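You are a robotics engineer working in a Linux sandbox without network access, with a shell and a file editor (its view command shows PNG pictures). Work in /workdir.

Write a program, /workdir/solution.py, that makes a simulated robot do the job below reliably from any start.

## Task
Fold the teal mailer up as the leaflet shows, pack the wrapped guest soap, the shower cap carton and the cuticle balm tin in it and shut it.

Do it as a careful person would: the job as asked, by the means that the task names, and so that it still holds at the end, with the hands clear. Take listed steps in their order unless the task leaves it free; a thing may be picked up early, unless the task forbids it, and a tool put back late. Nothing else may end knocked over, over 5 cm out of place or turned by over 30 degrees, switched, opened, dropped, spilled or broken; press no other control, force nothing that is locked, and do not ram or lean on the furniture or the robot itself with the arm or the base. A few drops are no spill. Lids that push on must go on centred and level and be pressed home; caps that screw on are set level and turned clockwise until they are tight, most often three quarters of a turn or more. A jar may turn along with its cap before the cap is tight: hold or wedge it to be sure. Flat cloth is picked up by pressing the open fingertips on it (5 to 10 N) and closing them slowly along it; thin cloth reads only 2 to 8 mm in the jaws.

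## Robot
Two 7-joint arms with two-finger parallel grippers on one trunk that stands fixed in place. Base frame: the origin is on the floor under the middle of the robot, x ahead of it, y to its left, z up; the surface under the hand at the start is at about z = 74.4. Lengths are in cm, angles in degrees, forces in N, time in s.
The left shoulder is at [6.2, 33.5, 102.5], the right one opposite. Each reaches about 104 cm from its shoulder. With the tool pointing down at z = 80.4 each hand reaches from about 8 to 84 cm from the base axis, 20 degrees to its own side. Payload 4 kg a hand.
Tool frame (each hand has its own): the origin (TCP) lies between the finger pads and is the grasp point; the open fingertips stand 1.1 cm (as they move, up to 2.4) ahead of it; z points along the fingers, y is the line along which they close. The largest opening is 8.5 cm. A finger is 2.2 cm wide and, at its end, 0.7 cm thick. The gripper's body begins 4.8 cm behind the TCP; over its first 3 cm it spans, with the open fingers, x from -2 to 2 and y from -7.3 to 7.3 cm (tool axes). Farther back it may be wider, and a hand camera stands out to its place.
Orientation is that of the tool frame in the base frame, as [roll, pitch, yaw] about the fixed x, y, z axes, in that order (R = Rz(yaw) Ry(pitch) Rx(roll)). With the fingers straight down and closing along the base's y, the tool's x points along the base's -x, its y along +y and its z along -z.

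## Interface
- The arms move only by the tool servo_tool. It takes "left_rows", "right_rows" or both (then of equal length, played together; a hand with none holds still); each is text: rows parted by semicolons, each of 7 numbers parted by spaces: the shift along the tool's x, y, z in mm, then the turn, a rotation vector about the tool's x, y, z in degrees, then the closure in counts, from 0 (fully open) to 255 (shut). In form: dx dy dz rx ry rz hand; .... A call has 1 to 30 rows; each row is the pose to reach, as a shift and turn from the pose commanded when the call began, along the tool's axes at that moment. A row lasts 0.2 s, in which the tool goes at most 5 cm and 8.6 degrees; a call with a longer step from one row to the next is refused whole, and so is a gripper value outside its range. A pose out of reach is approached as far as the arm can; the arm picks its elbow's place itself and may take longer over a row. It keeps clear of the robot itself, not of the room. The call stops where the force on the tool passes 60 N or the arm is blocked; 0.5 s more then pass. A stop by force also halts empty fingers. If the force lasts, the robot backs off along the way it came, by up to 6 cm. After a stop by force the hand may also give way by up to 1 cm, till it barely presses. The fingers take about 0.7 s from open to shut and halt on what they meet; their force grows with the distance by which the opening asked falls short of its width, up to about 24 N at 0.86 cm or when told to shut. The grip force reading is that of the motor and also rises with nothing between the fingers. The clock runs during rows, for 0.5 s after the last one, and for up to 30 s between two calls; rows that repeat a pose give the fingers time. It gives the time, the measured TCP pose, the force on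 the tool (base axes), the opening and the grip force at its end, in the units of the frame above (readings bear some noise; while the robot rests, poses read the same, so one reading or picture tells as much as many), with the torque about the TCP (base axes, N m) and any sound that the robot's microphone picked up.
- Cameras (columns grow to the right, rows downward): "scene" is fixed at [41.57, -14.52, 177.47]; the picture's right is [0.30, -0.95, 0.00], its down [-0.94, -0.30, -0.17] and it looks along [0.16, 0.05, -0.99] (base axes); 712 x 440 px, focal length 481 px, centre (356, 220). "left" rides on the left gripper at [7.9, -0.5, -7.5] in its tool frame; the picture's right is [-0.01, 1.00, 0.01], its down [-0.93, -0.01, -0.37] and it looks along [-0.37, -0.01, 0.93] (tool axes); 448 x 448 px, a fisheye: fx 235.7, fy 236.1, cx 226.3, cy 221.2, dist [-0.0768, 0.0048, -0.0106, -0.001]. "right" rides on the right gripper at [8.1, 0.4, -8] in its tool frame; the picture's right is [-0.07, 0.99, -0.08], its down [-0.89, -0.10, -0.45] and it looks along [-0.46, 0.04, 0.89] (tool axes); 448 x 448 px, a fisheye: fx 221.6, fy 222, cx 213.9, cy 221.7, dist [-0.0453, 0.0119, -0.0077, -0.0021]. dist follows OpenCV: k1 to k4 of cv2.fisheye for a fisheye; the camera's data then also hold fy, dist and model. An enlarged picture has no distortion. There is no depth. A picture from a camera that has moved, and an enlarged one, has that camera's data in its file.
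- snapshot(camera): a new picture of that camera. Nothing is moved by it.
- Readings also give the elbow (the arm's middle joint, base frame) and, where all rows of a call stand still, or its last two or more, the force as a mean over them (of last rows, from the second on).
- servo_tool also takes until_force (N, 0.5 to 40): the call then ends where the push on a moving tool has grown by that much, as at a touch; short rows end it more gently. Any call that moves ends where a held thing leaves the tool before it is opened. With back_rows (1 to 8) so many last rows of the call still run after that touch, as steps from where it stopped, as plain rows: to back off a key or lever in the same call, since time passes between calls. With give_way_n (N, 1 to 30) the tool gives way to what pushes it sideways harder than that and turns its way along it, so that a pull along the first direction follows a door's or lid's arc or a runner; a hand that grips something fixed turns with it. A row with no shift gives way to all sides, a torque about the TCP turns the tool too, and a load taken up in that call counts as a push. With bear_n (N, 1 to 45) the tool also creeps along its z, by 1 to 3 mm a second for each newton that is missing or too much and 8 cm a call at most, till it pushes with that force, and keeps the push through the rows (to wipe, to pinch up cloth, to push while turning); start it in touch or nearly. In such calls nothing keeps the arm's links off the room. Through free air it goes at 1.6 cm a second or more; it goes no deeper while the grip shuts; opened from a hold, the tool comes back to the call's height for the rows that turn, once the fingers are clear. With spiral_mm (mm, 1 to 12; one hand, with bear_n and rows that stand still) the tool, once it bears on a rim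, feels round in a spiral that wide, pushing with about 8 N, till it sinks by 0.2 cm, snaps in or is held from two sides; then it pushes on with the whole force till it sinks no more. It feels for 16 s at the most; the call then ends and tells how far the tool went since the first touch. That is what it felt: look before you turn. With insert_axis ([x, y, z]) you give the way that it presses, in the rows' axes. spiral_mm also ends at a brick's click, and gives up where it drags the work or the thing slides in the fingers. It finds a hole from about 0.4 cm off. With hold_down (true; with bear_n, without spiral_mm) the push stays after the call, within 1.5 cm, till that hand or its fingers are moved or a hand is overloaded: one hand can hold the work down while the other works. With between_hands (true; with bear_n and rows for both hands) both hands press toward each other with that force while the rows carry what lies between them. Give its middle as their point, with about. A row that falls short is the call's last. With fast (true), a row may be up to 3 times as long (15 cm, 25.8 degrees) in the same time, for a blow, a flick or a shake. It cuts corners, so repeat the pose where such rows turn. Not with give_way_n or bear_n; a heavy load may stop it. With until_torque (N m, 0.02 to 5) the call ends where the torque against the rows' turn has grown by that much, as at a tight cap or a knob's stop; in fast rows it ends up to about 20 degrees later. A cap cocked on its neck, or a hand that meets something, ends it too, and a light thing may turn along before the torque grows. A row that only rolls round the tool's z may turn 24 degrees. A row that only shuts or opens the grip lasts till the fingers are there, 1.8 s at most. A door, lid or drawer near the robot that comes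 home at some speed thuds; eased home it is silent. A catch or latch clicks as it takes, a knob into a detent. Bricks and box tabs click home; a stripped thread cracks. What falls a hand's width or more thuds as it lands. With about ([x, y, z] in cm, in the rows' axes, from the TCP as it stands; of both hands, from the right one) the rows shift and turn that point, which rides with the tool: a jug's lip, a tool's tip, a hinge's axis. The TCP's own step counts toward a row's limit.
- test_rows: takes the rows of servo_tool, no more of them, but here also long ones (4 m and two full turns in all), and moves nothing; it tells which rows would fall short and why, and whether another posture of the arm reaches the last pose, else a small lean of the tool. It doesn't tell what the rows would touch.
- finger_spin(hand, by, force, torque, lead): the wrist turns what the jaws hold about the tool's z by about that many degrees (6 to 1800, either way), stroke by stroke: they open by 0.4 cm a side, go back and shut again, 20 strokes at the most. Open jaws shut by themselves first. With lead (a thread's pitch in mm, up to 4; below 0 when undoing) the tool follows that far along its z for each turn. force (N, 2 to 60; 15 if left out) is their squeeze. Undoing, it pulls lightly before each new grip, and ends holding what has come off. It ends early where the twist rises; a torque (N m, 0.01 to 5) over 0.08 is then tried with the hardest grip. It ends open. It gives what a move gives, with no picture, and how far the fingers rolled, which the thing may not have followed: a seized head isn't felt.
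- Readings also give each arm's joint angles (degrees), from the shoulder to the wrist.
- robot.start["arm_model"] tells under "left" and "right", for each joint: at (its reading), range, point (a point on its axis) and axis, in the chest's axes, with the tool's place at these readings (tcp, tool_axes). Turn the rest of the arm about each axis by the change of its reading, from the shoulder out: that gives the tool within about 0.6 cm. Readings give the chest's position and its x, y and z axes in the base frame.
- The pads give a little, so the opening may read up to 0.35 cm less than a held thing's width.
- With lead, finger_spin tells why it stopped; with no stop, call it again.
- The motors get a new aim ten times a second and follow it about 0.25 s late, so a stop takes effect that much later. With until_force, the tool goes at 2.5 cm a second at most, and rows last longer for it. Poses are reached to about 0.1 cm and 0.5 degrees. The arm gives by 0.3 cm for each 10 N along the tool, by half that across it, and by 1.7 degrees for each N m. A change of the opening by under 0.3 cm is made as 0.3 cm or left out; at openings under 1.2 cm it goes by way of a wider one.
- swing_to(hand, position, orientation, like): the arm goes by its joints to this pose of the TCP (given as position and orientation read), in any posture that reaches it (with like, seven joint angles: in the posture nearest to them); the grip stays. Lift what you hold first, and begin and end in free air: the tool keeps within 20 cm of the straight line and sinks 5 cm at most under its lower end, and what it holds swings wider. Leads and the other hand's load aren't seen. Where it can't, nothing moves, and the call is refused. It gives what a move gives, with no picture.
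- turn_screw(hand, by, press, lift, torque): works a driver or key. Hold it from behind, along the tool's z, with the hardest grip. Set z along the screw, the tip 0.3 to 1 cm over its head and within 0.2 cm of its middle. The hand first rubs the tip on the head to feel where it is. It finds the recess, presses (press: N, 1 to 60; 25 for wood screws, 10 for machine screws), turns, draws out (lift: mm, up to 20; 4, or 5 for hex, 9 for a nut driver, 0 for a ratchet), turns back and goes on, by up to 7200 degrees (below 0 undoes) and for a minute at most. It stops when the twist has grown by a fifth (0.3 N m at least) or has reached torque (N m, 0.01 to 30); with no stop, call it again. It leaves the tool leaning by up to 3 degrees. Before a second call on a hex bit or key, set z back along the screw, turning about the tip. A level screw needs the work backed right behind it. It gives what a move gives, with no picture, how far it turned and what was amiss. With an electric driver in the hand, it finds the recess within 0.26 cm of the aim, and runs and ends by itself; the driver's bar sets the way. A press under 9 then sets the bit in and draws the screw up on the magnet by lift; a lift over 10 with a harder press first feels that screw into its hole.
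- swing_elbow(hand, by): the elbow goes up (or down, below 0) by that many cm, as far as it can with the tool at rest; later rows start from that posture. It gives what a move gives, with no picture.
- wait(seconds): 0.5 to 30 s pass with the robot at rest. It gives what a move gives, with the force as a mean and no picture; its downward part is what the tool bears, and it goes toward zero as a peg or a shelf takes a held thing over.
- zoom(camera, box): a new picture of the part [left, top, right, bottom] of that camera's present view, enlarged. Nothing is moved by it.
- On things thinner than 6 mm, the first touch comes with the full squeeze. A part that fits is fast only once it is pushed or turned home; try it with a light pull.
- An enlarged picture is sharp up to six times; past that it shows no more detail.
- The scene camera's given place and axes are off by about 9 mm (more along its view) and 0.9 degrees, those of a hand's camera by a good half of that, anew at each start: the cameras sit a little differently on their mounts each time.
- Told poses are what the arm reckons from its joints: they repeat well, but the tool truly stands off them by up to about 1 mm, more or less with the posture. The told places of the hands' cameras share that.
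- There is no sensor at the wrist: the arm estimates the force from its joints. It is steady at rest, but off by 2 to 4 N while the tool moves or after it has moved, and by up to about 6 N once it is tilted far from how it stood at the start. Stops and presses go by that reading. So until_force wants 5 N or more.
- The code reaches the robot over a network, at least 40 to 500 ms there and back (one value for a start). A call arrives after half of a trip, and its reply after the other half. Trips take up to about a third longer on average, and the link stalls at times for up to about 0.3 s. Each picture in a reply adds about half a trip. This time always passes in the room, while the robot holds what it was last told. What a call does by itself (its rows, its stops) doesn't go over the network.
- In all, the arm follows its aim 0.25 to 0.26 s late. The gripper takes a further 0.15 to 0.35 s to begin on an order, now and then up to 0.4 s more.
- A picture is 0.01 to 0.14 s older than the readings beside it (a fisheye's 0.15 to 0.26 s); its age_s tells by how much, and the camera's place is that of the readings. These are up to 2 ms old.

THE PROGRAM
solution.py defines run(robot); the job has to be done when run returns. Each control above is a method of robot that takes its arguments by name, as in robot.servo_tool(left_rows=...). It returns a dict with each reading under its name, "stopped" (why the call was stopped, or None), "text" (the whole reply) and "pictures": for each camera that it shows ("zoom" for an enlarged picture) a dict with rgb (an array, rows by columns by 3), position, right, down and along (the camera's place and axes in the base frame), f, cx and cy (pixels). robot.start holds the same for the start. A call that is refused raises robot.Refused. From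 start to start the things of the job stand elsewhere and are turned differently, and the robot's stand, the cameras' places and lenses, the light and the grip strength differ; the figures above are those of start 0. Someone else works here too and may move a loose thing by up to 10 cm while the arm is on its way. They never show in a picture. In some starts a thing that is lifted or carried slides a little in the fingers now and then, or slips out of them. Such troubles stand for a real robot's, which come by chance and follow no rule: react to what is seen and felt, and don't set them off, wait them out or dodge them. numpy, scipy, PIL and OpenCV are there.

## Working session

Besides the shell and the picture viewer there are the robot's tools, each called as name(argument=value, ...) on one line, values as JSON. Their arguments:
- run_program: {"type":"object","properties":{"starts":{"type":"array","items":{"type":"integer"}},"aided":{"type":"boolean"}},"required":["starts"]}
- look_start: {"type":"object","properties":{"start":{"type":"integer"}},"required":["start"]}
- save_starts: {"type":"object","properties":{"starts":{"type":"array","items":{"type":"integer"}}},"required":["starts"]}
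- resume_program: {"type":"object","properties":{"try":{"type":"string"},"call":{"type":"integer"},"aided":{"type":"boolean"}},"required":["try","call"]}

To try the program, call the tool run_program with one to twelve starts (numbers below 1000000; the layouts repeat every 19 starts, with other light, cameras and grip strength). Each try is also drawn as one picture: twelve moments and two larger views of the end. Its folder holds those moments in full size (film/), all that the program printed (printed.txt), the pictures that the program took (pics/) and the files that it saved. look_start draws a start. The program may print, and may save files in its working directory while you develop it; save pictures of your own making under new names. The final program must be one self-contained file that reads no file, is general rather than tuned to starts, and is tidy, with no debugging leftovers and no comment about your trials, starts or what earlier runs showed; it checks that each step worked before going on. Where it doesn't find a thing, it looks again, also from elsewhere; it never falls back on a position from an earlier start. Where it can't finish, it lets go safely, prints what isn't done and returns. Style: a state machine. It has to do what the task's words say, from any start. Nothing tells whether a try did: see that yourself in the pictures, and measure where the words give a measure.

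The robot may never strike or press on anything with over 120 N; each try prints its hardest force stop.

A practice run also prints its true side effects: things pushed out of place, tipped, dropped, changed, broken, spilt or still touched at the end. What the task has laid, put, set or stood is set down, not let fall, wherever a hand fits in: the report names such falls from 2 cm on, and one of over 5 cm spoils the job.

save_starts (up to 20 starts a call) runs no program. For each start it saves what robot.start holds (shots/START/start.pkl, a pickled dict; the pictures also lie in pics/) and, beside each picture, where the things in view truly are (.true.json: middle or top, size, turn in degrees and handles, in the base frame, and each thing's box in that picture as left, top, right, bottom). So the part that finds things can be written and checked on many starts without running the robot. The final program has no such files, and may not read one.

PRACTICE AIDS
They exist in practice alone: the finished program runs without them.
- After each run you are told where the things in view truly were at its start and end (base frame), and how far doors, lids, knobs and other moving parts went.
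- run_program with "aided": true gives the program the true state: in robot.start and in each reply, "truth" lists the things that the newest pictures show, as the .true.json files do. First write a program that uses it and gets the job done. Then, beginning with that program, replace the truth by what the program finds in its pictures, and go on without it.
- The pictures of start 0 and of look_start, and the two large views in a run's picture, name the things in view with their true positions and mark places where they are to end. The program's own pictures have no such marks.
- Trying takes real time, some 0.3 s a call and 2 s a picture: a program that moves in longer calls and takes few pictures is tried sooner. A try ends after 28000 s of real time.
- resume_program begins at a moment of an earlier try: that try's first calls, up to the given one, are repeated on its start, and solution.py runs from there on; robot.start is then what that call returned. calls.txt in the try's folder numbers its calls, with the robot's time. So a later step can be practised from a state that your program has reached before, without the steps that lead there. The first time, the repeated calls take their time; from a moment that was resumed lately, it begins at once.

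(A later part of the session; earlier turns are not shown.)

```bash
cd /workdir; ls -la . src dev; wc -l src/* dev/*.py; cat src/10_core.py
```

```text
.:
total 76
drwxr-xr-x  8 agent agent  4096 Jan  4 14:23 .
drwxr-xr-x 22 root  root   4096 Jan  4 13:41 ..
drwxr-xr-x  2 agent agent  4096 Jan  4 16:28 dev
drwxr-xr-x  2 agent agent  4096 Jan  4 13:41 pics
drwxr-xr-x 36 agent agent  4096 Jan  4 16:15 runs
drwxr-xr-x 40 agent agent  4096 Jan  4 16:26 shots
-rw-r--r--  1 agent agent 44767 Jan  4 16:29 solution.py
drwxr-xr-x  2 agent agent  4096 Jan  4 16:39 src
drwxr-xr-x  3 agent agent  4096 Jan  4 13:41 start0

dev:
total 12044
drwxr-xr-x 2 agent agent    4096 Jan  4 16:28 .
drwxr-xr-x 8 agent agent    4096 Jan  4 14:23 ..
-rwxr-xr-x 1 agent agent     231 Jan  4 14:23 B
-rwxr-xr-x 1 agent agent      90 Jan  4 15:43 F
-rwxr-xr-x 1 agent agent    1750 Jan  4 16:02 K
-rwxr-xr-x 1 agent agent     685 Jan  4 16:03 KK
-rwxr-xr-x 1 agent agent      69 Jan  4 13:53 L
-rwxr-xr-x 1 agent agent    1284 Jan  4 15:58 M
-rwxr-xr-x 1 agent agent     755 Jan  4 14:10 P
-rw-r--r-- 1 agent agent 2560051 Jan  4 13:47 all0.png
-rw-r--r-- 1 agent agent 2224232 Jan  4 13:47 all1.png
-rw-r--r-- 1 agent agent    3951 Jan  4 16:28 debug.py
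-rw-r--r-- 1 agent agent     397 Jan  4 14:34 e1.py
-rw-r--r-- 1 agent agent     597 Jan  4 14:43 e2.py
-rw-r--r-- 1 agent agent     821 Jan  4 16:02 e3.py
-rw-r--r-- 1 agent agent     373 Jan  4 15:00 e4.py
-rw-r--r-- 1 agent agent     520 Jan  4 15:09 e5.py
-rw-r--r-- 1 agent agent     223 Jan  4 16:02 e6.py
-rw-r--r-- 1 agent agent     844 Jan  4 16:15 e7.py
-rw-r--r-- 1 agent agent    1360 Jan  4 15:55 e8.py
-rw-r--r-- 1 agent agent    1363 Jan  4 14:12 e_side.py
-rw-r--r-- 1 agent agent     958 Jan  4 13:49 geo.py
-rw-r--r-- 1 agent agent 2456006 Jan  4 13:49 lay.png
-rw-r--r-- 1 agent agent 2882516 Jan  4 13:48 leaf.png
-rw-r--r-- 1 agent agent    4554 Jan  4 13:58 lib0.py
-rw-r--r-- 1 agent agent   16745 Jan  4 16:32 mock.py
-rw-r--r-- 1 agent agent  986912 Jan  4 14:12 ortho.png
-rw-r--r-- 1 agent agent    1012 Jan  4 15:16 ortho.py
-rw-r--r-- 1 agent agent    1667 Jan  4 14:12 outline.py
-rw-r--r-- 1 agent agent    1055 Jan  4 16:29 tv.py
-rw-r--r-- 1 agent agent 1088126 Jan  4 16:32 v.png

src:
total 84
drwxr-xr-x 2 agent agent  4096 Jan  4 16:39 .
drwxr-xr-x 8 agent agent  4096 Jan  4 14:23 ..
-rw-r--r-- 1 agent agent 11966 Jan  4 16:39 10_core.py
-rw-r--r-- 1 agent agent  3014 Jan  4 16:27 20_mailer.py
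-rw-r--r-- 1 agent agent 11731 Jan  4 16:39 30_vision.py
-rw-r--r-- 1 agent agent  2728 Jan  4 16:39 40_slide.py
-rw-r--r-- 1 agent agent  8543 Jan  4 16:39 50_walls.py
-rw-r--r-- 1 agent agent  6915 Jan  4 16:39 60_items.py
-rw-r--r-- 1 agent agent  4267 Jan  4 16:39 70_lid.py
-rw-r--r-- 1 agent agent 13214 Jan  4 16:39 90_job.py
  288 src/10_core.py
   61 src/20_mailer.py
  232 src/30_vision.py
   51 src/40_slide.py
  170 src/50_walls.py
  138 src/60_items.py
   82 src/70_lid.py
  284 src/90_job.py
   71 dev/debug.py
    8 dev/e1.py
   13 dev/e2.py
   16 dev/e3.py
    9 dev/e4.py
    9 dev/e5.py
    5 dev/e6.py
    9 dev/e7.py
   24 dev/e8.py
   24 dev/e_side.py
   17 dev/geo.py
   87 dev/lib0.py
  176 dev/mock.py
   13 dev/ortho.py
   25 dev/outline.py
   14 dev/tv.py
 1826 total
import math
import re
import sys  #D
from collections import Counter, namedtuple
from contextlib import suppress

import cv2
import numpy as np
from scipy.ndimage import map_coordinates
from scipy.optimize import least_squares
from scipy.spatial.transform import Rotation

# ------------------------------------------------------------------ geometry

X, Y, Z = np.eye(3)
HANDS = ('left', 'right')
OTHER = {'left': 'right', 'right': 'left'}
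OUTWARD = {'left': 1, 'right': -1}
FINGER_WIDTH, WIDE_OPEN, HAND_LENGTH = 2.2, 8.5, 33.4
SHOULDER = {hand: np.array([6.2, 33.5 * OUTWARD[hand], 102.5]) for hand in HANDS}
WRIST_REACH = (27.5, 70.0)
SURFACE = 74.4


class Setback(Exception):
    """A step did not have the effect that it should have had."""


def vec(*values):
    return np.array(values, float)


def norm(v):
    return float(np.linalg.norm(v))


def unit(v):
    return np.asarray(v, float) / norm(v)


def sin(degrees):
    return math.sin(math.radians(degrees))


def cos(degrees):
    return math.cos(math.radians(degrees))


def compass(degrees):
    return vec(cos(degrees), sin(degrees), 0)


def bearing(v):
    return math.degrees(math.atan2(v[1], v[0]))


def wrap(degrees, middle=0.0, period=360.0):
    return (degrees - middle + period / 2) % period - period / 2 + middle


def rotation(rotvec):
    return cv2.Rodrigues(np.radians(np.asarray(rotvec, float)))[0]


def rotvec_of(matrix):
    return Rotation.from_matrix(matrix).as_rotvec(degrees=True)


def attitude(heading, lean=0.0, toward=0.0):
    """Fingers down with the camera at `heading`, then the wrist leant over `toward` a bearing."""
    x = compass(heading)
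    return rotation(compass(toward + 90) * lean) @ np.column_stack([x, np.cross(-Z, x), -Z])


def tip_ahead(width):
    """How far the fingertips stand ahead of the TCP at this opening."""
    return math.sqrt(5.75 ** 2 - (width / 2 - 0.57) ** 2) - 3.3


class Pose:
    """A hand: the point midway between its fingertips, its axes and its opening."""

    def __init__(self, tip, axes, width=0.0):
        self.tip, self.axes, self.width = np.asarray(tip, float), axes, width

    @property
    def tcp(self):
        return self.tip - self.axes[:, 2] * tip_ahead(self.width)

    def shifted(self, by):
        return Pose(self.tip + by, self.axes, self.width)

    def raised(self, by):
        return self.shifted(Z * by)

    def backed(self, by):
        return self.shifted(-self.axes[:, 2] * by)

    def opened(self, width):
        return Pose(self.tip, self.axes, width)

    def with_tcp_kept(self, width):
        return Pose(self.tcp + self.axes[:, 2] * tip_ahead(width), self.axes, width)

    def turned(self, rotvec, about):
        turn = rotation(rotvec)
        return Pose(about + turn @ (self.tip - about), turn @ self.axes, self.width)

    def resting(self, normal):
        """Moved along `normal` till the fingertips just touch the plane through the tip."""
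        x, y, _ = np.abs(normal @ self.axes)
        return self.shifted(normal * (x * FINGER_WIDTH / 2 + y * (self.width / 2 + 0.5)))

    def in_reach(self, hand):
        return WRIST_REACH[0] < norm(self.backed(HAND_LENGTH).tip - SHOULDER[hand]) < WRIST_REACH[1]

    def tilt_and_heading(self, hand):
        """The heading is counted the way round that the hand's last joint can go."""
        up = -self.axes[:, 2]
        tilt = compass(bearing(up) + 90) * math.degrees(math.acos(np.clip(up[2], -1, 1)))
        return tilt, wrap(bearing(rotation(-tilt) @ self.axes[:, 0]), -45 * OUTWARD[hand])


def between(hand, a, b, part):
    (tilt_a, heading_a), (tilt_b, heading_b) = a.tilt_and_heading(hand), b.tilt_and_heading(hand)
    turn = heading_b - heading_a
    turn = wrap(turn) if abs(turn) > 260 else turn
    axes = rotation(tilt_a + (tilt_b - tilt_a) * part) @ attitude(heading_a + turn * part)
    return Pose(a.tip + (b.tip - a.tip) * part, axes, a.width + (b.width - a.width) * part)


class Frame:
    """A level frame on the table. With side -1 it is mirrored, so one motion serves either side."""

    def __init__(self, origin, yaw, side=1):
        self.origin, self.yaw, self.side = np.asarray(origin, float), yaw, side
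        self.axes = rotation(Z * yaw) * vec(side, 1, 1)

    def mirrored(self, side):
        return Frame(self.origin, self.yaw, side)

    def point(self, *local):
        return self.origin + self.axes @ vec(*local)

    def direction(self, *local):
        return self.axes @ vec(*local)

    def local(self, point):
        return (np.asarray(point, float) - self.origin) @ self.axes

    def pose(self, tip, heading, lean=0.0, toward=0.0, width=0.0):
        heading, toward = (bearing(self.axes @ compass(a)) for a in (heading, toward))
        return Pose(self.point(*tip), attitude(heading, lean, toward), width)


# ---------------------------------------------------------------------- arms

ELBOW_UP, ELBOW_OUT = [0, 20, 0, 95, 0, 70, 40], [-40, 35, -70, 97, 35, 70, 50]


class Arms:
    """Moves the two hands along lists of poses and keeps their latest readings."""

    ROWS_PER_CALL = 30
    COMPLIANCE = vec(0.04, 0.04, 0.055)

    def __init__(self, robot):
        self.robot, self.reading = robot, robot.start
        self.aim = {hand: self.measured(hand) for hand in HANDS}
        self.preload = {}
        self.empty = dict.fromkeys(HANDS, 0.0)

    def measured(self, hand):
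        axes = Rotation.from_euler('xyz', self.reading[hand + '_orientation'], degrees=True).as_matrix()
        width = self.width(hand)
        return Pose(self.reading[hand + '_position'] + axes[:, 2] * tip_ahead(width), axes, width)

    def width(self, hand):
        return float(np.clip(self.reading[hand + '_gripper_width'], 0, WIDE_OPEN))

    def force(self, hand):
        return vec(*self.reading[hand + '_ft_force'])

    def move(self, hand, *poses, **options):
        return self.together({hand: list(poses)}, **options)

    def together(self, paths, step=4.5, turn=8.0, carrying=False, **options):
        """Plays the paths in step. Tells whether an asked-for touch ended them."""
        rows = self._rows({hand: paths.get(hand) or [self.aim[hand]] for hand in HANDS}, step, turn)
        moving = list(paths)
        while paths and rows['left']:
            done = min(len(rows['left']), self.ROWS_PER_CALL)
            texts = {hand + '_rows': self._text(hand, rows[hand][:done]) for hand in moving}
            self.reading = self.robot.servo_tool(**texts, **options)
            dbg_reply(self.reading)  #D
            text, stopped = self.reading['text'], self.reading['stopped']
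            for hand in HANDS:
                self.aim[hand] = rows[hand][done - 1]
                if stopped or hand + ' hand out of reach' in text:
                    self.aim[hand] = self.measured(hand).with_tcp_kept(self.aim[hand].width)
            if stopped and 'left the tool' in stopped:
                if carrying:
                    raise Setback('what the hand held has slipped out')
                row = re.search(r'row (\d+)', stopped)
                done, moving = max(1, min(int(row.group(1)) if row else done, done - 1)), HANDS
            elif stopped and 'until_force' in options:
                return True
            elif stopped:
                raise Setback('an arm was stopped: %s' % stopped)
            elif any(norm(self.aim[hand].tip - rows[hand][done - 1].tip) > 1.5 for hand in HANDS):
                raise Setback('a pose is out of reach')
            rows = {hand: poses[done:] for hand, poses in rows.items()}
        return False

    def _rows(self, paths, step, turn):
        rows = {hand: [self.aim[hand]] for hand in paths}
        for index in range(max(map(len, paths.values()))):
            legs = {hand: (rows[hand][-1], path[min(index, len(path) - 1)]) for hand, path in paths.items()}
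            count = 1
            for hand, (a, b) in legs.items():
                probes = [between(hand, a, b, part) for part in np.linspace(0, 1, 5)]
                for p, q in zip(probes, probes[1:]):
                    need = max(norm(q.tcp - p.tcp) / step, norm(rotvec_of(p.axes.T @ q.axes)) / turn)
                    count = max(count, math.ceil(4 * need))
            for hand, (a, b) in legs.items():
                rows[hand] += [between(hand, a, b, (k + 1) / count) for k in range(count)]
        return {hand: poses[1:] for hand, poses in rows.items()}

    def _text(self, hand, poses):
        start = self.aim[hand]
        return ';'.join('%.2f %.2f %.2f %.3f %.3f %.3f %d' % (
            *(pose.tcp - start.tcp) @ start.axes * 10, *rotvec_of(start.axes.T @ pose.axes),
            round(255 * (1 - pose.width / WIDE_OPEN))) for pose in poses)

    def joints(self, hand):
        return vec(*self.reading[hand + '_joint angles'])

    def holds(self, hand):
        return self.aim[hand].width == 0 and self.width(hand) > self.empty[hand] + 0.07

    def park(self, *hands, posture=ELBOW_UP):
        """Takes hands aside, facing the work, and resets their arms, as elbows and wrists wander with use."""
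        poses, paths = {}, {}
        for hand in hands:
            side, width = OUTWARD[hand], self.aim[hand].width
            poses[hand] = Pose((47, 29 * side, SURFACE + 25), attitude(-70 * side, 22, 90 * side), width)
            tilt, heading = self.aim[hand].tilt_and_heading(hand)
            heading += 0.5 * side * (self.joints(hand)[6] - posture[6])
            paths[hand] = [Pose(poses[hand].tip, rotation(tilt * 0.3) @ attitude(heading), width)]
        with suppress(Setback):
            self.together({hand: path for hand, path in paths.items() if norm(self.aim[hand].tip - path[0].tip) > 1})
        for hand, pose in poses.items():
            if np.abs(self.joints(hand) - posture).max() < 8 and norm(self.aim[hand].tip - pose.tip) < 1:
                continue
            orientation = Rotation.from_matrix(pose.axes).as_euler('xyz', degrees=True)
            try:
                self.reading = self.robot.swing_to(hand=hand, position=pose.tcp.tolist(),
                                                   orientation=orientation.tolist(), like=posture)
                dbg_reply(self.reading)  #D
                self.aim[hand] = self.measured(hand).opened(pose.width)
            except self.robot.Refused:
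                log('swing refused', sys.exc_info()[1])  #D
                self.move(hand, pose)

    def press(self, paths, force):
        """Sets the fingertips down at the end of each path and keeps them pushing straight down."""
        self.together({hand: path[:-1] + [path[-1].raised(h) for h in (2, 0.7, 0.5)] for hand, path in paths.items()})
        self.settle({hand: path[-1] for hand, path in paths.items()}, force)

    def settle(self, spots, force):
        """From just above its spot, each hand bears down with that force and without a sideways push."""
        unloaded = {hand: self.force(hand) for hand in spots}
        self.together({hand: [spot.raised(-0.035 * force)] for hand, spot in spots.items()}, step=0.5)
        for _ in range(6):
            excess = {hand: self.force(hand) - unloaded[hand] - Z * force for hand in spots}
            if all(abs(e[2]) < 0.25 * force and norm(e[:2]) < 0.1 * force + 1 for e in excess.values()):
                break
            self.together({hand: [self.aim[hand].shifted(np.clip(e * self.COMPLIANCE, -0.8, 0.8))]
                           for hand, e in excess.items()}, step=0.5)
        for hand, spot in spots.items():
            self.preload[hand] = self.aim[hand].tip - self.measured(hand).tip
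            if (self.force(hand) - unloaded[hand])[2] < 0.4 * force:
                raise Setback('the fingertips found nothing to press on')

    def letting_go(self, hand, lift=2.0):
        """The poses by which a pressing hand leaves its place without dragging it."""
        pose = self.aim[hand].shifted(-self.preload.pop(hand, 0))
        return [pose.raised(0.1), pose.raised(0.5), pose.raised(lift)]
```

```bash
cd /workdir; cat src/20_mailer.py src/30_vision.py
```

```text
# ---------------------------------------------------------------- the mailer
# Its frame: u to the right, v toward the lid, z up from the table, from the middle of its base.
# A shape gives the angle of each crease, by the name of the panel that the crease carries.

CARD = 0.2


def rectangle(u0, u1, v0, v1):
    return [(u0, v0), (u1, v0), (u1, v1), (u0, v1)]


def cut_of_blank():
    """For each panel: the panel it hangs on, a point of the crease, the crease's axis, the outline."""
    panels = {
        'base': (None, (0, 0), X, rectangle(-9.58, 9.58, -5.6, 5.6)),
        'front': ('base', (0, -5.6), -X, rectangle(-9.33, 9.33, -11.4, -5.6)),
        'back': ('base', (0, 5.6), X, rectangle(-9.33, 9.33, 5.6, 11.39)),
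        'lid': ('back', (0, 11.39), X, rectangle(-8.75, 8.75, 11.39, 22.36)),
        'tuck': ('lid', (0, 22.36), X, [(-8.3, 22.36), (8.3, 22.36), (8.3, 25.5), (7.7, 26.9),
                                        (6.3, 27.5), (-6.3, 27.5), (-7.7, 26.9), (-8.3, 25.5)])}
    ear = np.array([(9.33, 5.85), (14.3, 5.85), (14.7, 6.25), (14.7, 9.7), (12.1, 11.05), (9.33, 11.2)])
    wing = [(8.75, 11.68), (10.5, 12.2), (12.2, 13.76), (13.75, 16.1), (13.8, 20.05), (8.75, 21.85)]
    for side in HANDS:
        s = -OUTWARD[side]
        for name, parent, outline in (
                ('front ear', 'front', ear * (1, -1)), ('back ear', 'back', ear), ('wing', 'lid', wing),
                ('outer', 'base', rectangle(9.58, 15.38, -5.6, 5.6)),
                ('top', side + ' outer', rectangle(15.38, 15.87, -5.3, 5.3)),
                ('inner', side + ' top', [(15.87, -5.3), (21.5, -5), (21.5, 5), (15.87, 5.3)])):
            panels[side + ' ' + name] = (parent, (s * outline[0][0], 0), -s * Y, np.array(outline) * (s, 1))
    return {name: (parent, vec(*crease, CARD / 2), axis, dotted(outline))
            for name, (parent, crease, axis, outline) in panels.items()}


def dotted(outline):
    corners = np.column_stack([outline, np.full(len(outline), CARD / 2)])
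    return np.vstack([np.linspace(a, b, math.ceil(norm(b - a) / 1.2), endpoint=False)
                      for a, b in zip(corners, np.roll(corners, -1, 0))])


def on_side(side, **angles):
    return {side + ' ' + name.replace('_', ' '): angle for name, angle in angles.items()}


PANELS = cut_of_blank()
ROLLED = dict(front_ear=90, back_ear=90, outer=90, top=80, inner=100)
OPEN_BOX = {'front': 84, 'back': 84, **on_side('left', **ROLLED), **on_side('right', **ROLLED)}
SHUT_BOX = {**OPEN_BOX, 'back': 89, 'lid': 91, 'tuck': 89, 'left wing': 90, 'right wing': 90}


def outlines(box, shape):
    """The dotted outline of every panel, in the base frame."""
    placed, result = {None: (box.axes, box.origin)}, []
    for name, (parent, crease, axis, dots) in PANELS.items():
        axes, origin = placed[parent]
        folded = axes @ rotation(axis * shape.get(name, 0))
        placed[name] = folded, origin + (axes - folded) @ crease
        result.append(dots @ folded.T + placed[name][1])
    return result


# -------------------------------------------------------------------- seeing

class View:
    """One picture with its camera, and which of its pixels show teal card or the bare table."""

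    def __init__(self, camera, picture, height):
        self.camera, self.picture = camera, picture
        self.remount(np.zeros(6))
        red, green, blue = np.log(cv2.GaussianBlur(np.float32(picture['rgb']), (0, 0), 0.8) + 12).transpose(2, 0, 1)
        colour = np.dstack([red - green, blue - green, green])
        self.inside = np.float32(cv2.erode(np.uint8(green > 3), np.ones((3, 3))))
        self.colour = colour - self._table_colour(colour, height)
        red, blue, light = self.colour.transpose(2, 0, 1)
        self.teal = closed(np.uint8((red < -0.48) | (light < -0.5) & (red < -0.36)))
        self.table = np.uint8((np.hypot(cv2.blur(red, (3, 3)), cv2.blur(blue, (3, 3))) < 0.075) & (light > -0.7))
        self.edge_distance = distance_inside(1 - self.teal) - distance_inside(self.teal)

    def _table_colour(self, colour, height):
        samples = self.sample(colour, grid(height, 1.5, (44, 72), (-45, 45))).reshape(-1, 3)
        samples = samples[(samples[:, 0] > -0.3) & (samples[:, 2] > 4.2)]
        if not len(samples):
            return np.median(colour, axis=(0, 1))
        alike = np.linalg.norm(samples[::5, None, :2] - samples[:, :2], axis=2) < 0.04
        warmth = np.exp(6 * (samples[::5, 0] - samples[::5, 1]))
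        return np.median(samples[alike[np.argmax(alike.sum(1) * warmth)]], axis=0)

    def remount(self, error):
        """Corrects the told place and axes by a shift and a turn in the camera's own axes."""
        told = np.column_stack([self.picture[axis] for axis in ('right', 'down', 'along')])
        self.position, self.axes = self.picture['position'] + told @ error[:3], told @ rotation(error[3:])

    def project(self, points):
        x, y, z = np.moveaxis((points - self.position) @ self.axes, -1, 0)
        if self.picture.get('model') == 'fisheye':
            radius = np.hypot(x, y) + 1e-9
            angle = np.arctan2(radius, z)
            scale = angle * np.polyval([*self.picture['dist'][::-1], 1], np.minimum(angle, 1.2) ** 2) / radius
        else:
            scale = 1 / np.maximum(z, 1)
        f, fy = self.picture['f'], self.picture.get('fy', self.picture['f'])
        return np.stack([self.picture['cx'] + f * scale * x, self.picture['cy'] + fy * scale * y], -1)

    def sample(self, image, points):
        """What the image holds at a two-dimensional array of points; zero outside the picture."""
        return cv2.remap(image, np.float32(self.project(points)), None, cv2.INTER_LINEAR)

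    def pixel_size(self, point):
        return norm(point - self.position) / self.picture['f']

    def off_edge(self, points):
        """How far outside the teal each point appears, in cm; below zero where it is inside."""
        pixels = np.moveaxis(self.project(points), -1, 0)[::-1]
        size = np.linalg.norm(points - self.position, axis=-1) / self.picture['f']
        return map_coordinates(self.edge_distance, pixels, output=float, order=1, cval=99) * size

    def drawn(self, polygons):
        mask = np.zeros_like(self.teal)
        for polygon in polygons:
            cv2.fillPoly(mask, [np.int32(self.project(polygon) * 8)], 1, shift=3)
        return closed(mask)

    def on_rim(self, polygons):
        """Which dots of these outlines lie on their common silhouette."""
        dots = np.vstack(polygons)[None]
        mask = closed(self.drawn(polygons), 2 * math.ceil(0.4 / self.pixel_size(dots[0, 0])) + 1)
        return ((self.sample(distance_inside(mask), dots) < 1.0) & (self.sample(self.inside, dots) > 0.9))[0]


def closed(mask, size=3):
    return cv2.morphologyEx(mask, cv2.MORPH_CLOSE, np.ones((size, size), np.uint8))


def distance_inside(mask):
    return np.maximum(cv2.distanceTransform(mask, cv2.DIST_L2, 5) - 0.5, 0)


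def grid(height, pitch, xs=(15, 95), ys=(-75, 75)):
    x, y = np.meshgrid(np.arange(*xs, pitch), np.arange(*ys, pitch), indexing='ij')
    return np.dstack([x, y, np.full_like(x, height)])


def rim_distances(views, box, shape):
    polygons = outlines(box, shape)
    return np.concatenate([view.off_edge(np.vstack(polygons)[view.on_rim(polygons)]) for view in views])


def match(views, box, shape):
    """The share of the mailer's silhouette that the pictures bear out."""
    distances = rim_distances(views, box, shape)
    return np.sum(np.abs(distances) < 0.4) / max(len(distances), 50)


def fit_mailer(views, box, shape, creases=(), free_height=False, mounts=None, widths=(0.8, 0.3, 0.15)):
    """Fits the mailer's place to the edges of the teal, and with it creases or the cameras' mounts."""
    cameras = list(mounts or ())
    spread = np.concatenate([MOUNT_SPREAD * (2 if camera == 'scene' else 1) for camera in cameras] + [[]])
    start = np.concatenate([box.origin, [box.yaw], [shape.get(name, 0) for name in creases], 0 * spread])
    spread = np.concatenate([[99, 99, 99 if free_height else 1e-3, 99], [15] * len(creases), spread])

    def unpack(values):
        values = start + values
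        if cameras:
            mounts.update(zip(cameras, values[4 + len(creases):].reshape(-1, 6)))
            for view in views:
                view.remount(mounts[view.camera])
        return Frame(values[:3], values[3]), {**shape, **dict(zip(creases, values[4:]))}

    def residuals(values, rims, width):
        dots = np.vstack(outlines(*unpack(values)))
        off = np.concatenate([view.off_edge(dots[rim]) for view, rim in zip(views, rims)])
        return np.concatenate([off / np.hypot(off, width), values / spread])

    values = np.zeros(len(start))
    for width in widths:
        polygons = outlines(*unpack(values))
        rims = [view.on_rim(polygons) for view in views]
        values = least_squares(residuals, values, args=(rims, width), ftol=1e-4, max_nfev=25).x
    fitted, shape = unpack(values)
    return Frame(fitted.origin if free_height else (*fitted.origin[:2], box.origin[2]), wrap(fitted.yaw)), shape


MOUNT_SPREAD = vec(0.3, 0.3, 0.4, 0.35, 0.35, 0.35)


def search_mailer(views, guess, shape, reach, turn, **options):
    """Tries places and turns all round the guess and refines the best of them."""
    shifts = grid(0, 2.0, (-reach, reach + 1), (-reach, reach + 1)).reshape(-1, 1, 3)
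    trials = []
    for yaw in guess.yaw + np.arange(-turn, turn + 1, 10):
        polygons = outlines(Frame(guess.origin, yaw), shape)
        dots = np.vstack(polygons)
        costs = np.hstack([np.minimum(np.abs(view.off_edge(dots[view.on_rim(polygons)][::3] + shifts)), 2.5)
                           for view in views]).mean(1)
        trials.append((costs.min(), Frame(guess.origin + shifts[costs.argmin(), 0], yaw)))
    trials.sort(key=lambda trial: trial[0])
    fits = [fit_mailer(views, box, shape, widths=(2, 0.8, 0.3), **options) for _, box in trials[:3]]
    return max(fits, key=lambda fit: match(views, *fit))


def likeliest_angle(views, box, shape, crease, angles):
    """The angle at which the mailer covers most teal and least table; the expected one if none stands out."""
    def merit(angle):
        polygons = outlines(box, {**shape, crease: angle})
        area = sum(np.sum(view.drawn(polygons) * (view.teal * 1.1 - view.table - 0.1)) * view.pixel_size(box.origin) ** 2
                   for view in views)
        return area - 0.04 * abs(angle - shape.get(crease, 0))

    return max(angles, key=merit)


def seen_as(views, kind, points):
    """Where any of the views shows that kind of surface."""
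    return np.max([view.sample(np.float32(getattr(view, kind)), points) for view in views], axis=0)


def find_table(views, height):
    """A frame on the table's near edge, straight ahead of the robot, with x into the table."""
    yaws, strength = range(-25, 26), []
    for yaw in yaws:
        strip = grid(height, 0.5, (16, 56), (-50, 50)) @ rotation(Z * yaw).T
        steps = []
        for view in views:
            colour = cv2.blur(view.sample(np.float32(view.colour), strip), (5, 3))
            top = cv2.blur(seen_as([view], 'table', strip) * (colour[..., 2] > -0.35), (1, 5))
            step = np.minimum(np.linalg.norm((colour[3:-2] - colour[:-5]) * (2, 2, 1), axis=2), 0.3)
            steps.append(step * top[5:] * seen_as([view], 'inside', strip)[:-5])
        strength.append(np.mean(steps, axis=(0, 2)))
    strength = np.array(strength)
    innermost = np.flatnonzero(strength.max(0) > 0.75 * strength.max())[-1]
    strength[:, :max(0, innermost - 3)] = 0
    yaw, place = np.unravel_index(strength.argmax(), strength.shape)
    DBG['edge'] = strength.max()  #D
    if strength.max() < 0.025:
        raise Setback("the table's edge is not in sight")
    return Frame(((16.75 + 0.5 * place) / cos(yaws[yaw]), 0, height), yaws[yaw])


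Item = namedtuple('Item', 'name length width mark tint slot')
ITEM_HEIGHT = 1.7
ITEMS = (Item('wrapped guest soap', 6.6, 4.2, (2.5, 4.2), (0, 1), 5.1),
         Item('shower cap carton', 6.0, 3.6, (6.0, 3.6), (-1, 0), -5.4),
         Item('cuticle balm tin', 4.0, 4.0, (3.2, 3.2), (1, 0), -0.3))


def find_item(views, item, points, pitch, in_box=False):
    """The middle and long direction of an item, by its coloured mark on a grid of points; or None."""
    size = math.ceil(6 / pitch)
    x, y = np.mgrid[-size:size + 1, -size:size + 1] * pitch

    def mean(image, where):
        return cv2.filter2D(image, -1, np.float32(where / where.sum()), borderType=cv2.BORDER_CONSTANT)

    best = (0.1, None)
    for view in views:
        red, blue, light = view.colour.transpose(2, 0, 1)
        tint = item.tint[0] * red + item.tint[1] * (blue - 1.5 * np.maximum(np.abs(red) - 0.1, 0))
        tint = view.sample(np.float32(np.maximum(tint, 0) * (light > -0.9) * (1 - view.teal)), points)
        ring = np.abs(np.hypot(x, y) - 5) < 1
        table, teal = (mean(seen_as([view], kind, points), ring) for kind in ('table', 'teal'))
        lies_free = in_box or (table > 0.25) & (table + teal > 0.55)
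        for angle in range(0, 180, 10) if item.length > item.width else [0]:
            along, across = x * cos(angle) + y * sin(angle), y * cos(angle) - x * sin(angle)
            a, b = np.abs(along) - item.mark[0] / 2, np.abs(across) - item.mark[1] / 2
            ends, sides = (a > 0) & (a < 1) & (b < 0), (b > 0) & (b < 1) & (a < 0)
            around = [mean(tint, strip & (way * sign > 0)) for strip, way in ((ends, along), (sides, across)) for sign in (1, -1)]
            score = (mean(tint, (a < 0) & (b < 0)) - (np.max(around, axis=0) + np.mean(around, axis=0)) / 2) * lies_free
            if score.max() > best[0]:
                best = score.max(), points.reshape(-1, 3)[score.argmax()], angle, tint
    DBG['score'] = best[0]  #D
    if best[1] is None:
        return None
    _, middle, angle, tint = best
    slope = np.dot(np.dstack(np.gradient(cv2.GaussianBlur(tint, (0, 0), 0.3 / pitch))), (1, 1j))
    slope = slope[np.linalg.norm(points - middle, axis=2) < max(item.mark) / 2 + 0.7]
    return Frame(middle, wrap(np.angle(np.sum(slope ** 4 / (np.abs(slope) ** 2 + 1e-9)), deg=True) / 4, angle, 90))


class Eyes:
    """Takes pictures and corrects them by what is known of the cameras' mounts."""

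    def __init__(self, robot):
        self.robot, self.height = robot, SURFACE
        self.mounts = {camera: np.zeros(6) for camera in ('scene', *HANDS)}

    def look(self, *cameras):
        self.robot.wait(seconds=0.5)
        views = [View(camera, self.robot.snapshot(camera=camera)['pictures'][camera], self.height) for camera in cameras]
        for view in views:
            view.remount(self.mounts[view.camera])
        return views
```

```bash
cd /workdir; cat src/40_slide.py src/50_walls.py
```

```text
# ------------------------------------------------------------------- sliding

def edge_place(table):
    """Where the front wall's end hangs over the table's edge, and the hand that lifts it there."""
    lifter = 'left' if table.yaw < 0 else 'right'
    side = OUTWARD[lifter]
    across = np.interp(table.origin[0], (32, 44), (13, 4))
    return Frame(table.point(8, -side * across, 0), table.yaw - 90 - 45 * side), lifter


def work_place(table, ahead):
    """Square before the robot with the lid away from it, at least that far ahead."""
    return Frame((max(table.origin[0] + 9, ahead), 0, table.origin[2]), -90)


def is_at(box, goal, shift, turn):
    return norm(box.origin - goal.origin) < shift and abs(wrap(box.yaw - goal.yaw)) < turn


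SLIDE_GAIN = (1.04, 1.1)
PRESS_SPOTS = [(u, v) for u in (-18, -13, -7, 0, 7, 13, 18) for v in (-2.5, 2.5)] \
    + [(u, v) for u in (-7, 0, 7) for v in (8.5, 14, 19, 24)]


def slide(arms, table, box, goal):
    """Slides the blank toward the goal with a fingertip of each hand, as far as one hold allows."""
    pivot = box.point(0, 4, 0)
    shift, twist = (goal.point(0, 4, 0) - pivot) * SLIDE_GAIN[0], wrap(goal.yaw - box.yaw) * SLIDE_GAIN[1]
    early, late = np.clip(np.linspace(0, 1.6, 9), 0, 1), np.clip(np.linspace(-0.3, 1, 9), 0, 1)
    shifts, twists = (late, early) if shift @ table.axes[:, 0] > 0 else (early, late)
    for most in (110, 80, 50, 25, 0):
        turn = float(np.clip(twist, -most, most))
        tracks = [np.array([pivot + shift * s + rotation(Z * turn * t) @ (box.point(u, v, CARD) - pivot)
                            for s, t in zip(shifts, twists)]) for u, v in PRESS_SPOTS]
        tracks = [t for t in tracks if table.local(t)[:, 0].min() > 3 and 32 < t[:, 0].min() and t[:, 0].max() < 69]
        pairs = [(a, b) for a in tracks for b in tracks if norm(a[0] - b[0]) > 19 and (a - b)[:, 1].min() > 10
                 and all(norm(p[:2] - (6, 33.5 * s)) < 69 for t, s in ((a, 1), (b, -1)) for p in t)]
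        if pairs:
            break
    else:
        raise Setback('the blank offers no hold to slide it by')
    pair = max(pairs, key=lambda p: min((p[0] - p[1])[:, 1].min(), 24) - 0.2 * norm((p[0][0] + p[1][0]) / 2 - pivot))
    paths = {hand: [Pose(p, attitude(-25 * OUTWARD[hand] + turn * (t - 0.5))) for p, t in zip(track, twists)]
             for hand, track in zip(HANDS, pair)}
    arms.press({hand: [path[0].raised(9), path[0]] for hand, path in paths.items()}, 8)
    arms.together({hand: [pose.shifted(arms.aim[hand].tip - path[0].tip) for pose in path[1:]]
                   for hand, path in paths.items()}, step=2.5)
    arms.together({hand: arms.letting_go(hand, 10) for hand in HANDS})
    dbg(JOB, 'slid', goal)  #D


# ------------------------------------------------------------------- folding

def sweep(frame, hinge, flat, radius, angles, *posture):
    """Fingertip poses that push a panel up round its crease; `flat` is the way it lies unfolded."""
    return [frame.pose(vec(*hinge) + radius * (flat * cos(a) + Z * sin(a)), *posture)
            .resting(frame.direction(*(flat * sin(a) - Z * cos(a)))) for a in angles]


def lift_front_wall(arms, box, lifter):
    """From below, where the wall's end hangs over the table's edge."""
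    holder, frame = OTHER[lifter], box.mirrored(OUTWARD[lifter])
    posture = (55, 48, -125)
    arms.together({lifter: [frame.pose((5, -11, 4), 90, 20, -140)], holder: [frame.pose((1, 3, 4), 90, 25, 90, 7)]})
    arms.press({holder: [frame.pose((1, 3, CARD), 90, 25, 90, 7).resting(Z)]}, 22)
    arms.move(lifter, *[frame.pose(tip, *posture) for tip in ((6.5, -13, 1.0), (6.5, -13, 0.5))])
    dbg(JOB, 'over', frame, joints=True)  #D
    if arms.move(lifter, frame.pose((6.5, -13, -1.9), *posture), until_force=9):
        raise Setback('the table reaches farther out than it looked')
    under = [frame.pose((7.2, -5.4 - 5.8 * cos(a), 5.8 * sin(a) - 1.9), *posture) for a in (0, 0, 15, 30)]
    arms.move(lifter, *under, *sweep(frame, (7.2, -5.6, 0.1), -Y, 4.3, range(45, 136, 15), *posture), step=1)
    dbg(JOB, 'up', frame, joints=True)  #D
    arms.move(lifter, *sweep(frame, (7.2, -5.6, 0.1), -Y, 4.3, (110, 85, 60), *posture),
              frame.pose((7, -12, 3), 75, 30, -135), frame.pose((6, -12, 9), 110))
    arms.move(holder, *arms.letting_go(holder, 8))
    dbg(JOB, 'free', frame)  #D


def wall_grip(box, hand, angle=90, width=0.0):
    """The pose in which a hand holds the front wall, standing at that angle, by its faces."""
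    frame = box.mirrored(-OUTWARD[hand])
    return frame.pose((4.2, -5.6, 3.3), 180, 28, 0, width).turned(box.axes[:, 0] * (90 - angle), box.point(0, -5.6, 0.1))


def take_wall(arms, box, hand, angle):
    grip = wall_grip(box, hand, angle)
    arms.move(hand, grip.opened(4).backed(7), grip.opened(4).backed(5), grip.opened(4), grip.opened(2), *[grip] * 5)
    if not arms.holds(hand):
        raise Setback('the fingers missed the front wall')


def leave_wall(arms, hand):
    grip = arms.aim[hand]
    arms.move(hand, *[grip.opened(2.5)] * 4, grip.opened(2.5).backed(8))


def crease_back_wall(arms, box, holder):
    """The lid is pinned to the table and the base is carried over it by the front wall."""
    pinner = OTHER[holder]
    frame = box.mirrored(-OUTWARD[pinner])

    def carried(angle):
        wall = np.interp(angle, (0, 50), (70, 90))
        return wall_grip(box, holder, wall).shifted(box.direction(0, 1 - cos(angle), sin(angle)) * 11.2)

    spot = frame.pose((6.5, 20.5, CARD), 90, 35, 0).resting(Z)
    arms.press({pinner: [spot.raised(8), spot]}, 14)
    arms.move(holder, *map(carried, np.linspace(0, 141, 15)), step=2)
    dbg(JOB, 'back over', box, pic=True)  #D
    arms.move(holder, *map(carried, np.linspace(141, 75, 7)))
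    arms.move(pinner, *arms.letting_go(pinner), frame.pose((22, 17, 5), 90, 35, 0), frame.pose((28, 10, 12), 90, 35, 0))
    arms.move(holder, *map(carried, np.linspace(75, 0, 8)))
    dbg(JOB, 'back up', box, pic=True)  #D


def fold_ears(arms, box, hand):
    """Both ears of one side go far inward, so that they spring back to nearly square."""
    frame = box.mirrored(-OUTWARD[hand])

    def pushing(end, wall, angle, *posture):
        up, inward = vec(0, end * cos(wall), sin(wall)), vec(0, -end * sin(wall), cos(wall))
        tip = vec(9.33, 5.6 * end, 0.1) + up * 2.6 + 3.8 * (X * cos(angle) + inward * sin(angle))
        pose = frame.pose(tip, *posture).resting(frame.direction(*(X * sin(angle) - inward * cos(angle))))
        return pose.raised(max(0, 1.4 - frame.local(pose.tip)[2]))

    def back(angle):
        return pushing(1, np.interp(angle, (-35, 60, 180), (54, 64, 43)), angle,
                       *(np.interp(angle, (60, 150), ends) for ends in ((180, 140), (58, 45), (0, -40))))

    def front(angle):
        return pushing(-1, 90, angle, 130, 20, np.interp(angle, (0, 150), (-50, 20)))

    arms.together({hand: [back(-35).backed(9), back(-35)], OTHER[hand]: [wall_grip(box, OTHER[hand])]})
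    arms.move(hand, *map(back, range(-20, 181, 20)))
    dbg(JOB, 'back ear', frame, pic=True)  #D
    arms.move(hand, *map(back, (140, 115, 90, 70)), back(70).backed(8), front(-30).raised(7), front(-30))
    arms.move(hand, *map(front, range(-20, 171, 19)))
    dbg(JOB, 'front ear', frame)  #D
    arms.move(hand, *map(front, (140, 115, 90, 65)), front(65).backed(8))
    dbg(JOB, 'ears', frame, pic=True)  #D


def side_push(frame, outer, top, roll=0):
    """The pose that pushes a side to these angles of its outer wall and of each crease at its top."""
    inner = outer + 2 * top
    spot = vec(9.58, -0.5, 0.1) + sum(length * vec(cos(a), 0, sin(a)) for length, a in ((5.8, outer), (0.49, outer + top), (2.9, inner)))
    finger = spot + vec(sin(inner), 0, -cos(inner)) * np.interp(top, (0, 45, 80), (0.6, 0.5, 0.15))
    lean = np.interp(top, (33, 45, 65), (50, 35, 0)) + roll * 1.6
    width = max(0, np.interp(top, (0, 10, 45, 58), (0, 10.6, 10.3, 9.8)) - finger[0]) / cos(lean)
    pose = frame.pose(finger + X * width / 2, 90, 26, -90, width)
    return tipped(frame, pose.turned(frame.direction(0, lean, 0) * frame.side, frame.point(*finger)), roll)


def tipped(frame, pose, roll):
    return pose.turned(frame.direction(0, -roll, 0) * frame.side, frame.point(-9.58, 0, 0))


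def raise_side(arms, box, hand, wall_angle):
    """The holder tips the box so that the hand gets under the side and can stand it up."""
    holder, frame = OTHER[hand], box.mirrored(-OUTWARD[hand])
    grip = wall_grip(box, holder, wall_angle)
    start = side_push(frame, 0, 0, 20).raised(-3)
    arms.together({holder: [grip, tipped(frame, grip, 20)], hand: [start.shifted(frame.direction(7, 0, rise)) for rise in (7, 0)]})
    arms.move(hand, start)
    dbg(JOB, 'under', frame)  #D
    rising = [(outer, np.interp(outer, (0, 60), (20, 0))) for outer in range(0, 91, 10)]
    arms.together({holder: [tipped(frame, grip, roll) for _, roll in rising],
                   hand: [side_push(frame, outer, 0, roll) for outer, roll in rising]})
    dbg(JOB, 'raised', frame)  #D


def hold_walls(arms, box, hand):
    """One finger stands the back wall up from behind, the other presses the front ear down."""
    frame = box.mirrored(-OUTWARD[hand])

    def pose(*tip):
        return frame.pose(tip, 180, 70, 0, WIDE_OPEN)

    arms.move(hand, pose(20, 4, 12), pose(17, 11, 8), pose(9.5, 11, 7.8), pose(9.5, 6, 8), pose(8.3, 1.9, 8), pose(8.3, 1.9, 6.8))
    dbg(JOB, 'upright', frame)  #D
    arms.settle({hand: pose(8.3, 1.9, 6.2)}, 10)
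    dbg(JOB, 'held', frame, pic=True)  #D


def roll_side(arms, box, hand):
    frame = box.mirrored(-OUTWARD[hand])
    arms.move(hand, *[side_push(frame, 90, top) for top in range(5, 81, 5)], step=0.4)
    dbg(JOB, 'rolled', frame)  #D
    arms.move(hand, *[frame.pose((u, 0, z), 90, 26, -90, w) for u, z, w in ((8.8, 2.6, 2.2), (8.8, 1.2, 2.4), (9.1, 1.2, 1.4), *[(9.35, 1.2, 0)] * 5)], step=0.5)
    dbg(JOB, 'squeezed', frame)  #D
    thickness = arms.width(hand) - arms.empty[hand]
    arms.move(hand, *[arms.aim[hand].opened(3)] * 4, arms.aim[hand].opened(3).backed(8))
    dbg(JOB, 'side', frame, pic=True)  #D
    if not 0.3 < thickness < 1.0:
        raise Setback('the inner wall has not gone home')


def first_side(arms, box, hand):
    holder, frame = OTHER[hand], box.mirrored(-OUTWARD[hand])
    raise_side(arms, box, hand, 70)
    arms.together({hand: [side_push(frame, a, 0) for a in (75, 60, 45)] + [side_push(frame, 35, 0).shifted(frame.direction(*by)) for by in ((3, 0, 0), (5, 0, 8))],
                   holder: [wall_grip(box, holder)]})
    take_wall(arms, box, hand, 90)
    leave_wall(arms, holder)
    hold_walls(arms, box, holder)
    leave_wall(arms, hand)
    arms.move(hand, *[side_push(frame, 25, 0).shifted(frame.direction(*by)) for by in ((5, 0, 10), (4, 0, 0))],
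              *[side_push(frame, a, 0) for a in range(30, 91, 10)])
    dbg(JOB, 'raised', frame)  #D
    roll_side(arms, box, hand)


def second_side(arms, box, hand):
    holder, frame = OTHER[hand], box.mirrored(-OUTWARD[hand])
    take_wall(arms, box, holder, 90)
    arms.move(hand, *arms.letting_go(hand), arms.aim[hand].raised(2.5).backed(9))
    raise_side(arms, box, hand, 85)
    arms.move(holder, wall_grip(box, holder))
    roll_side(arms, box, hand)
```

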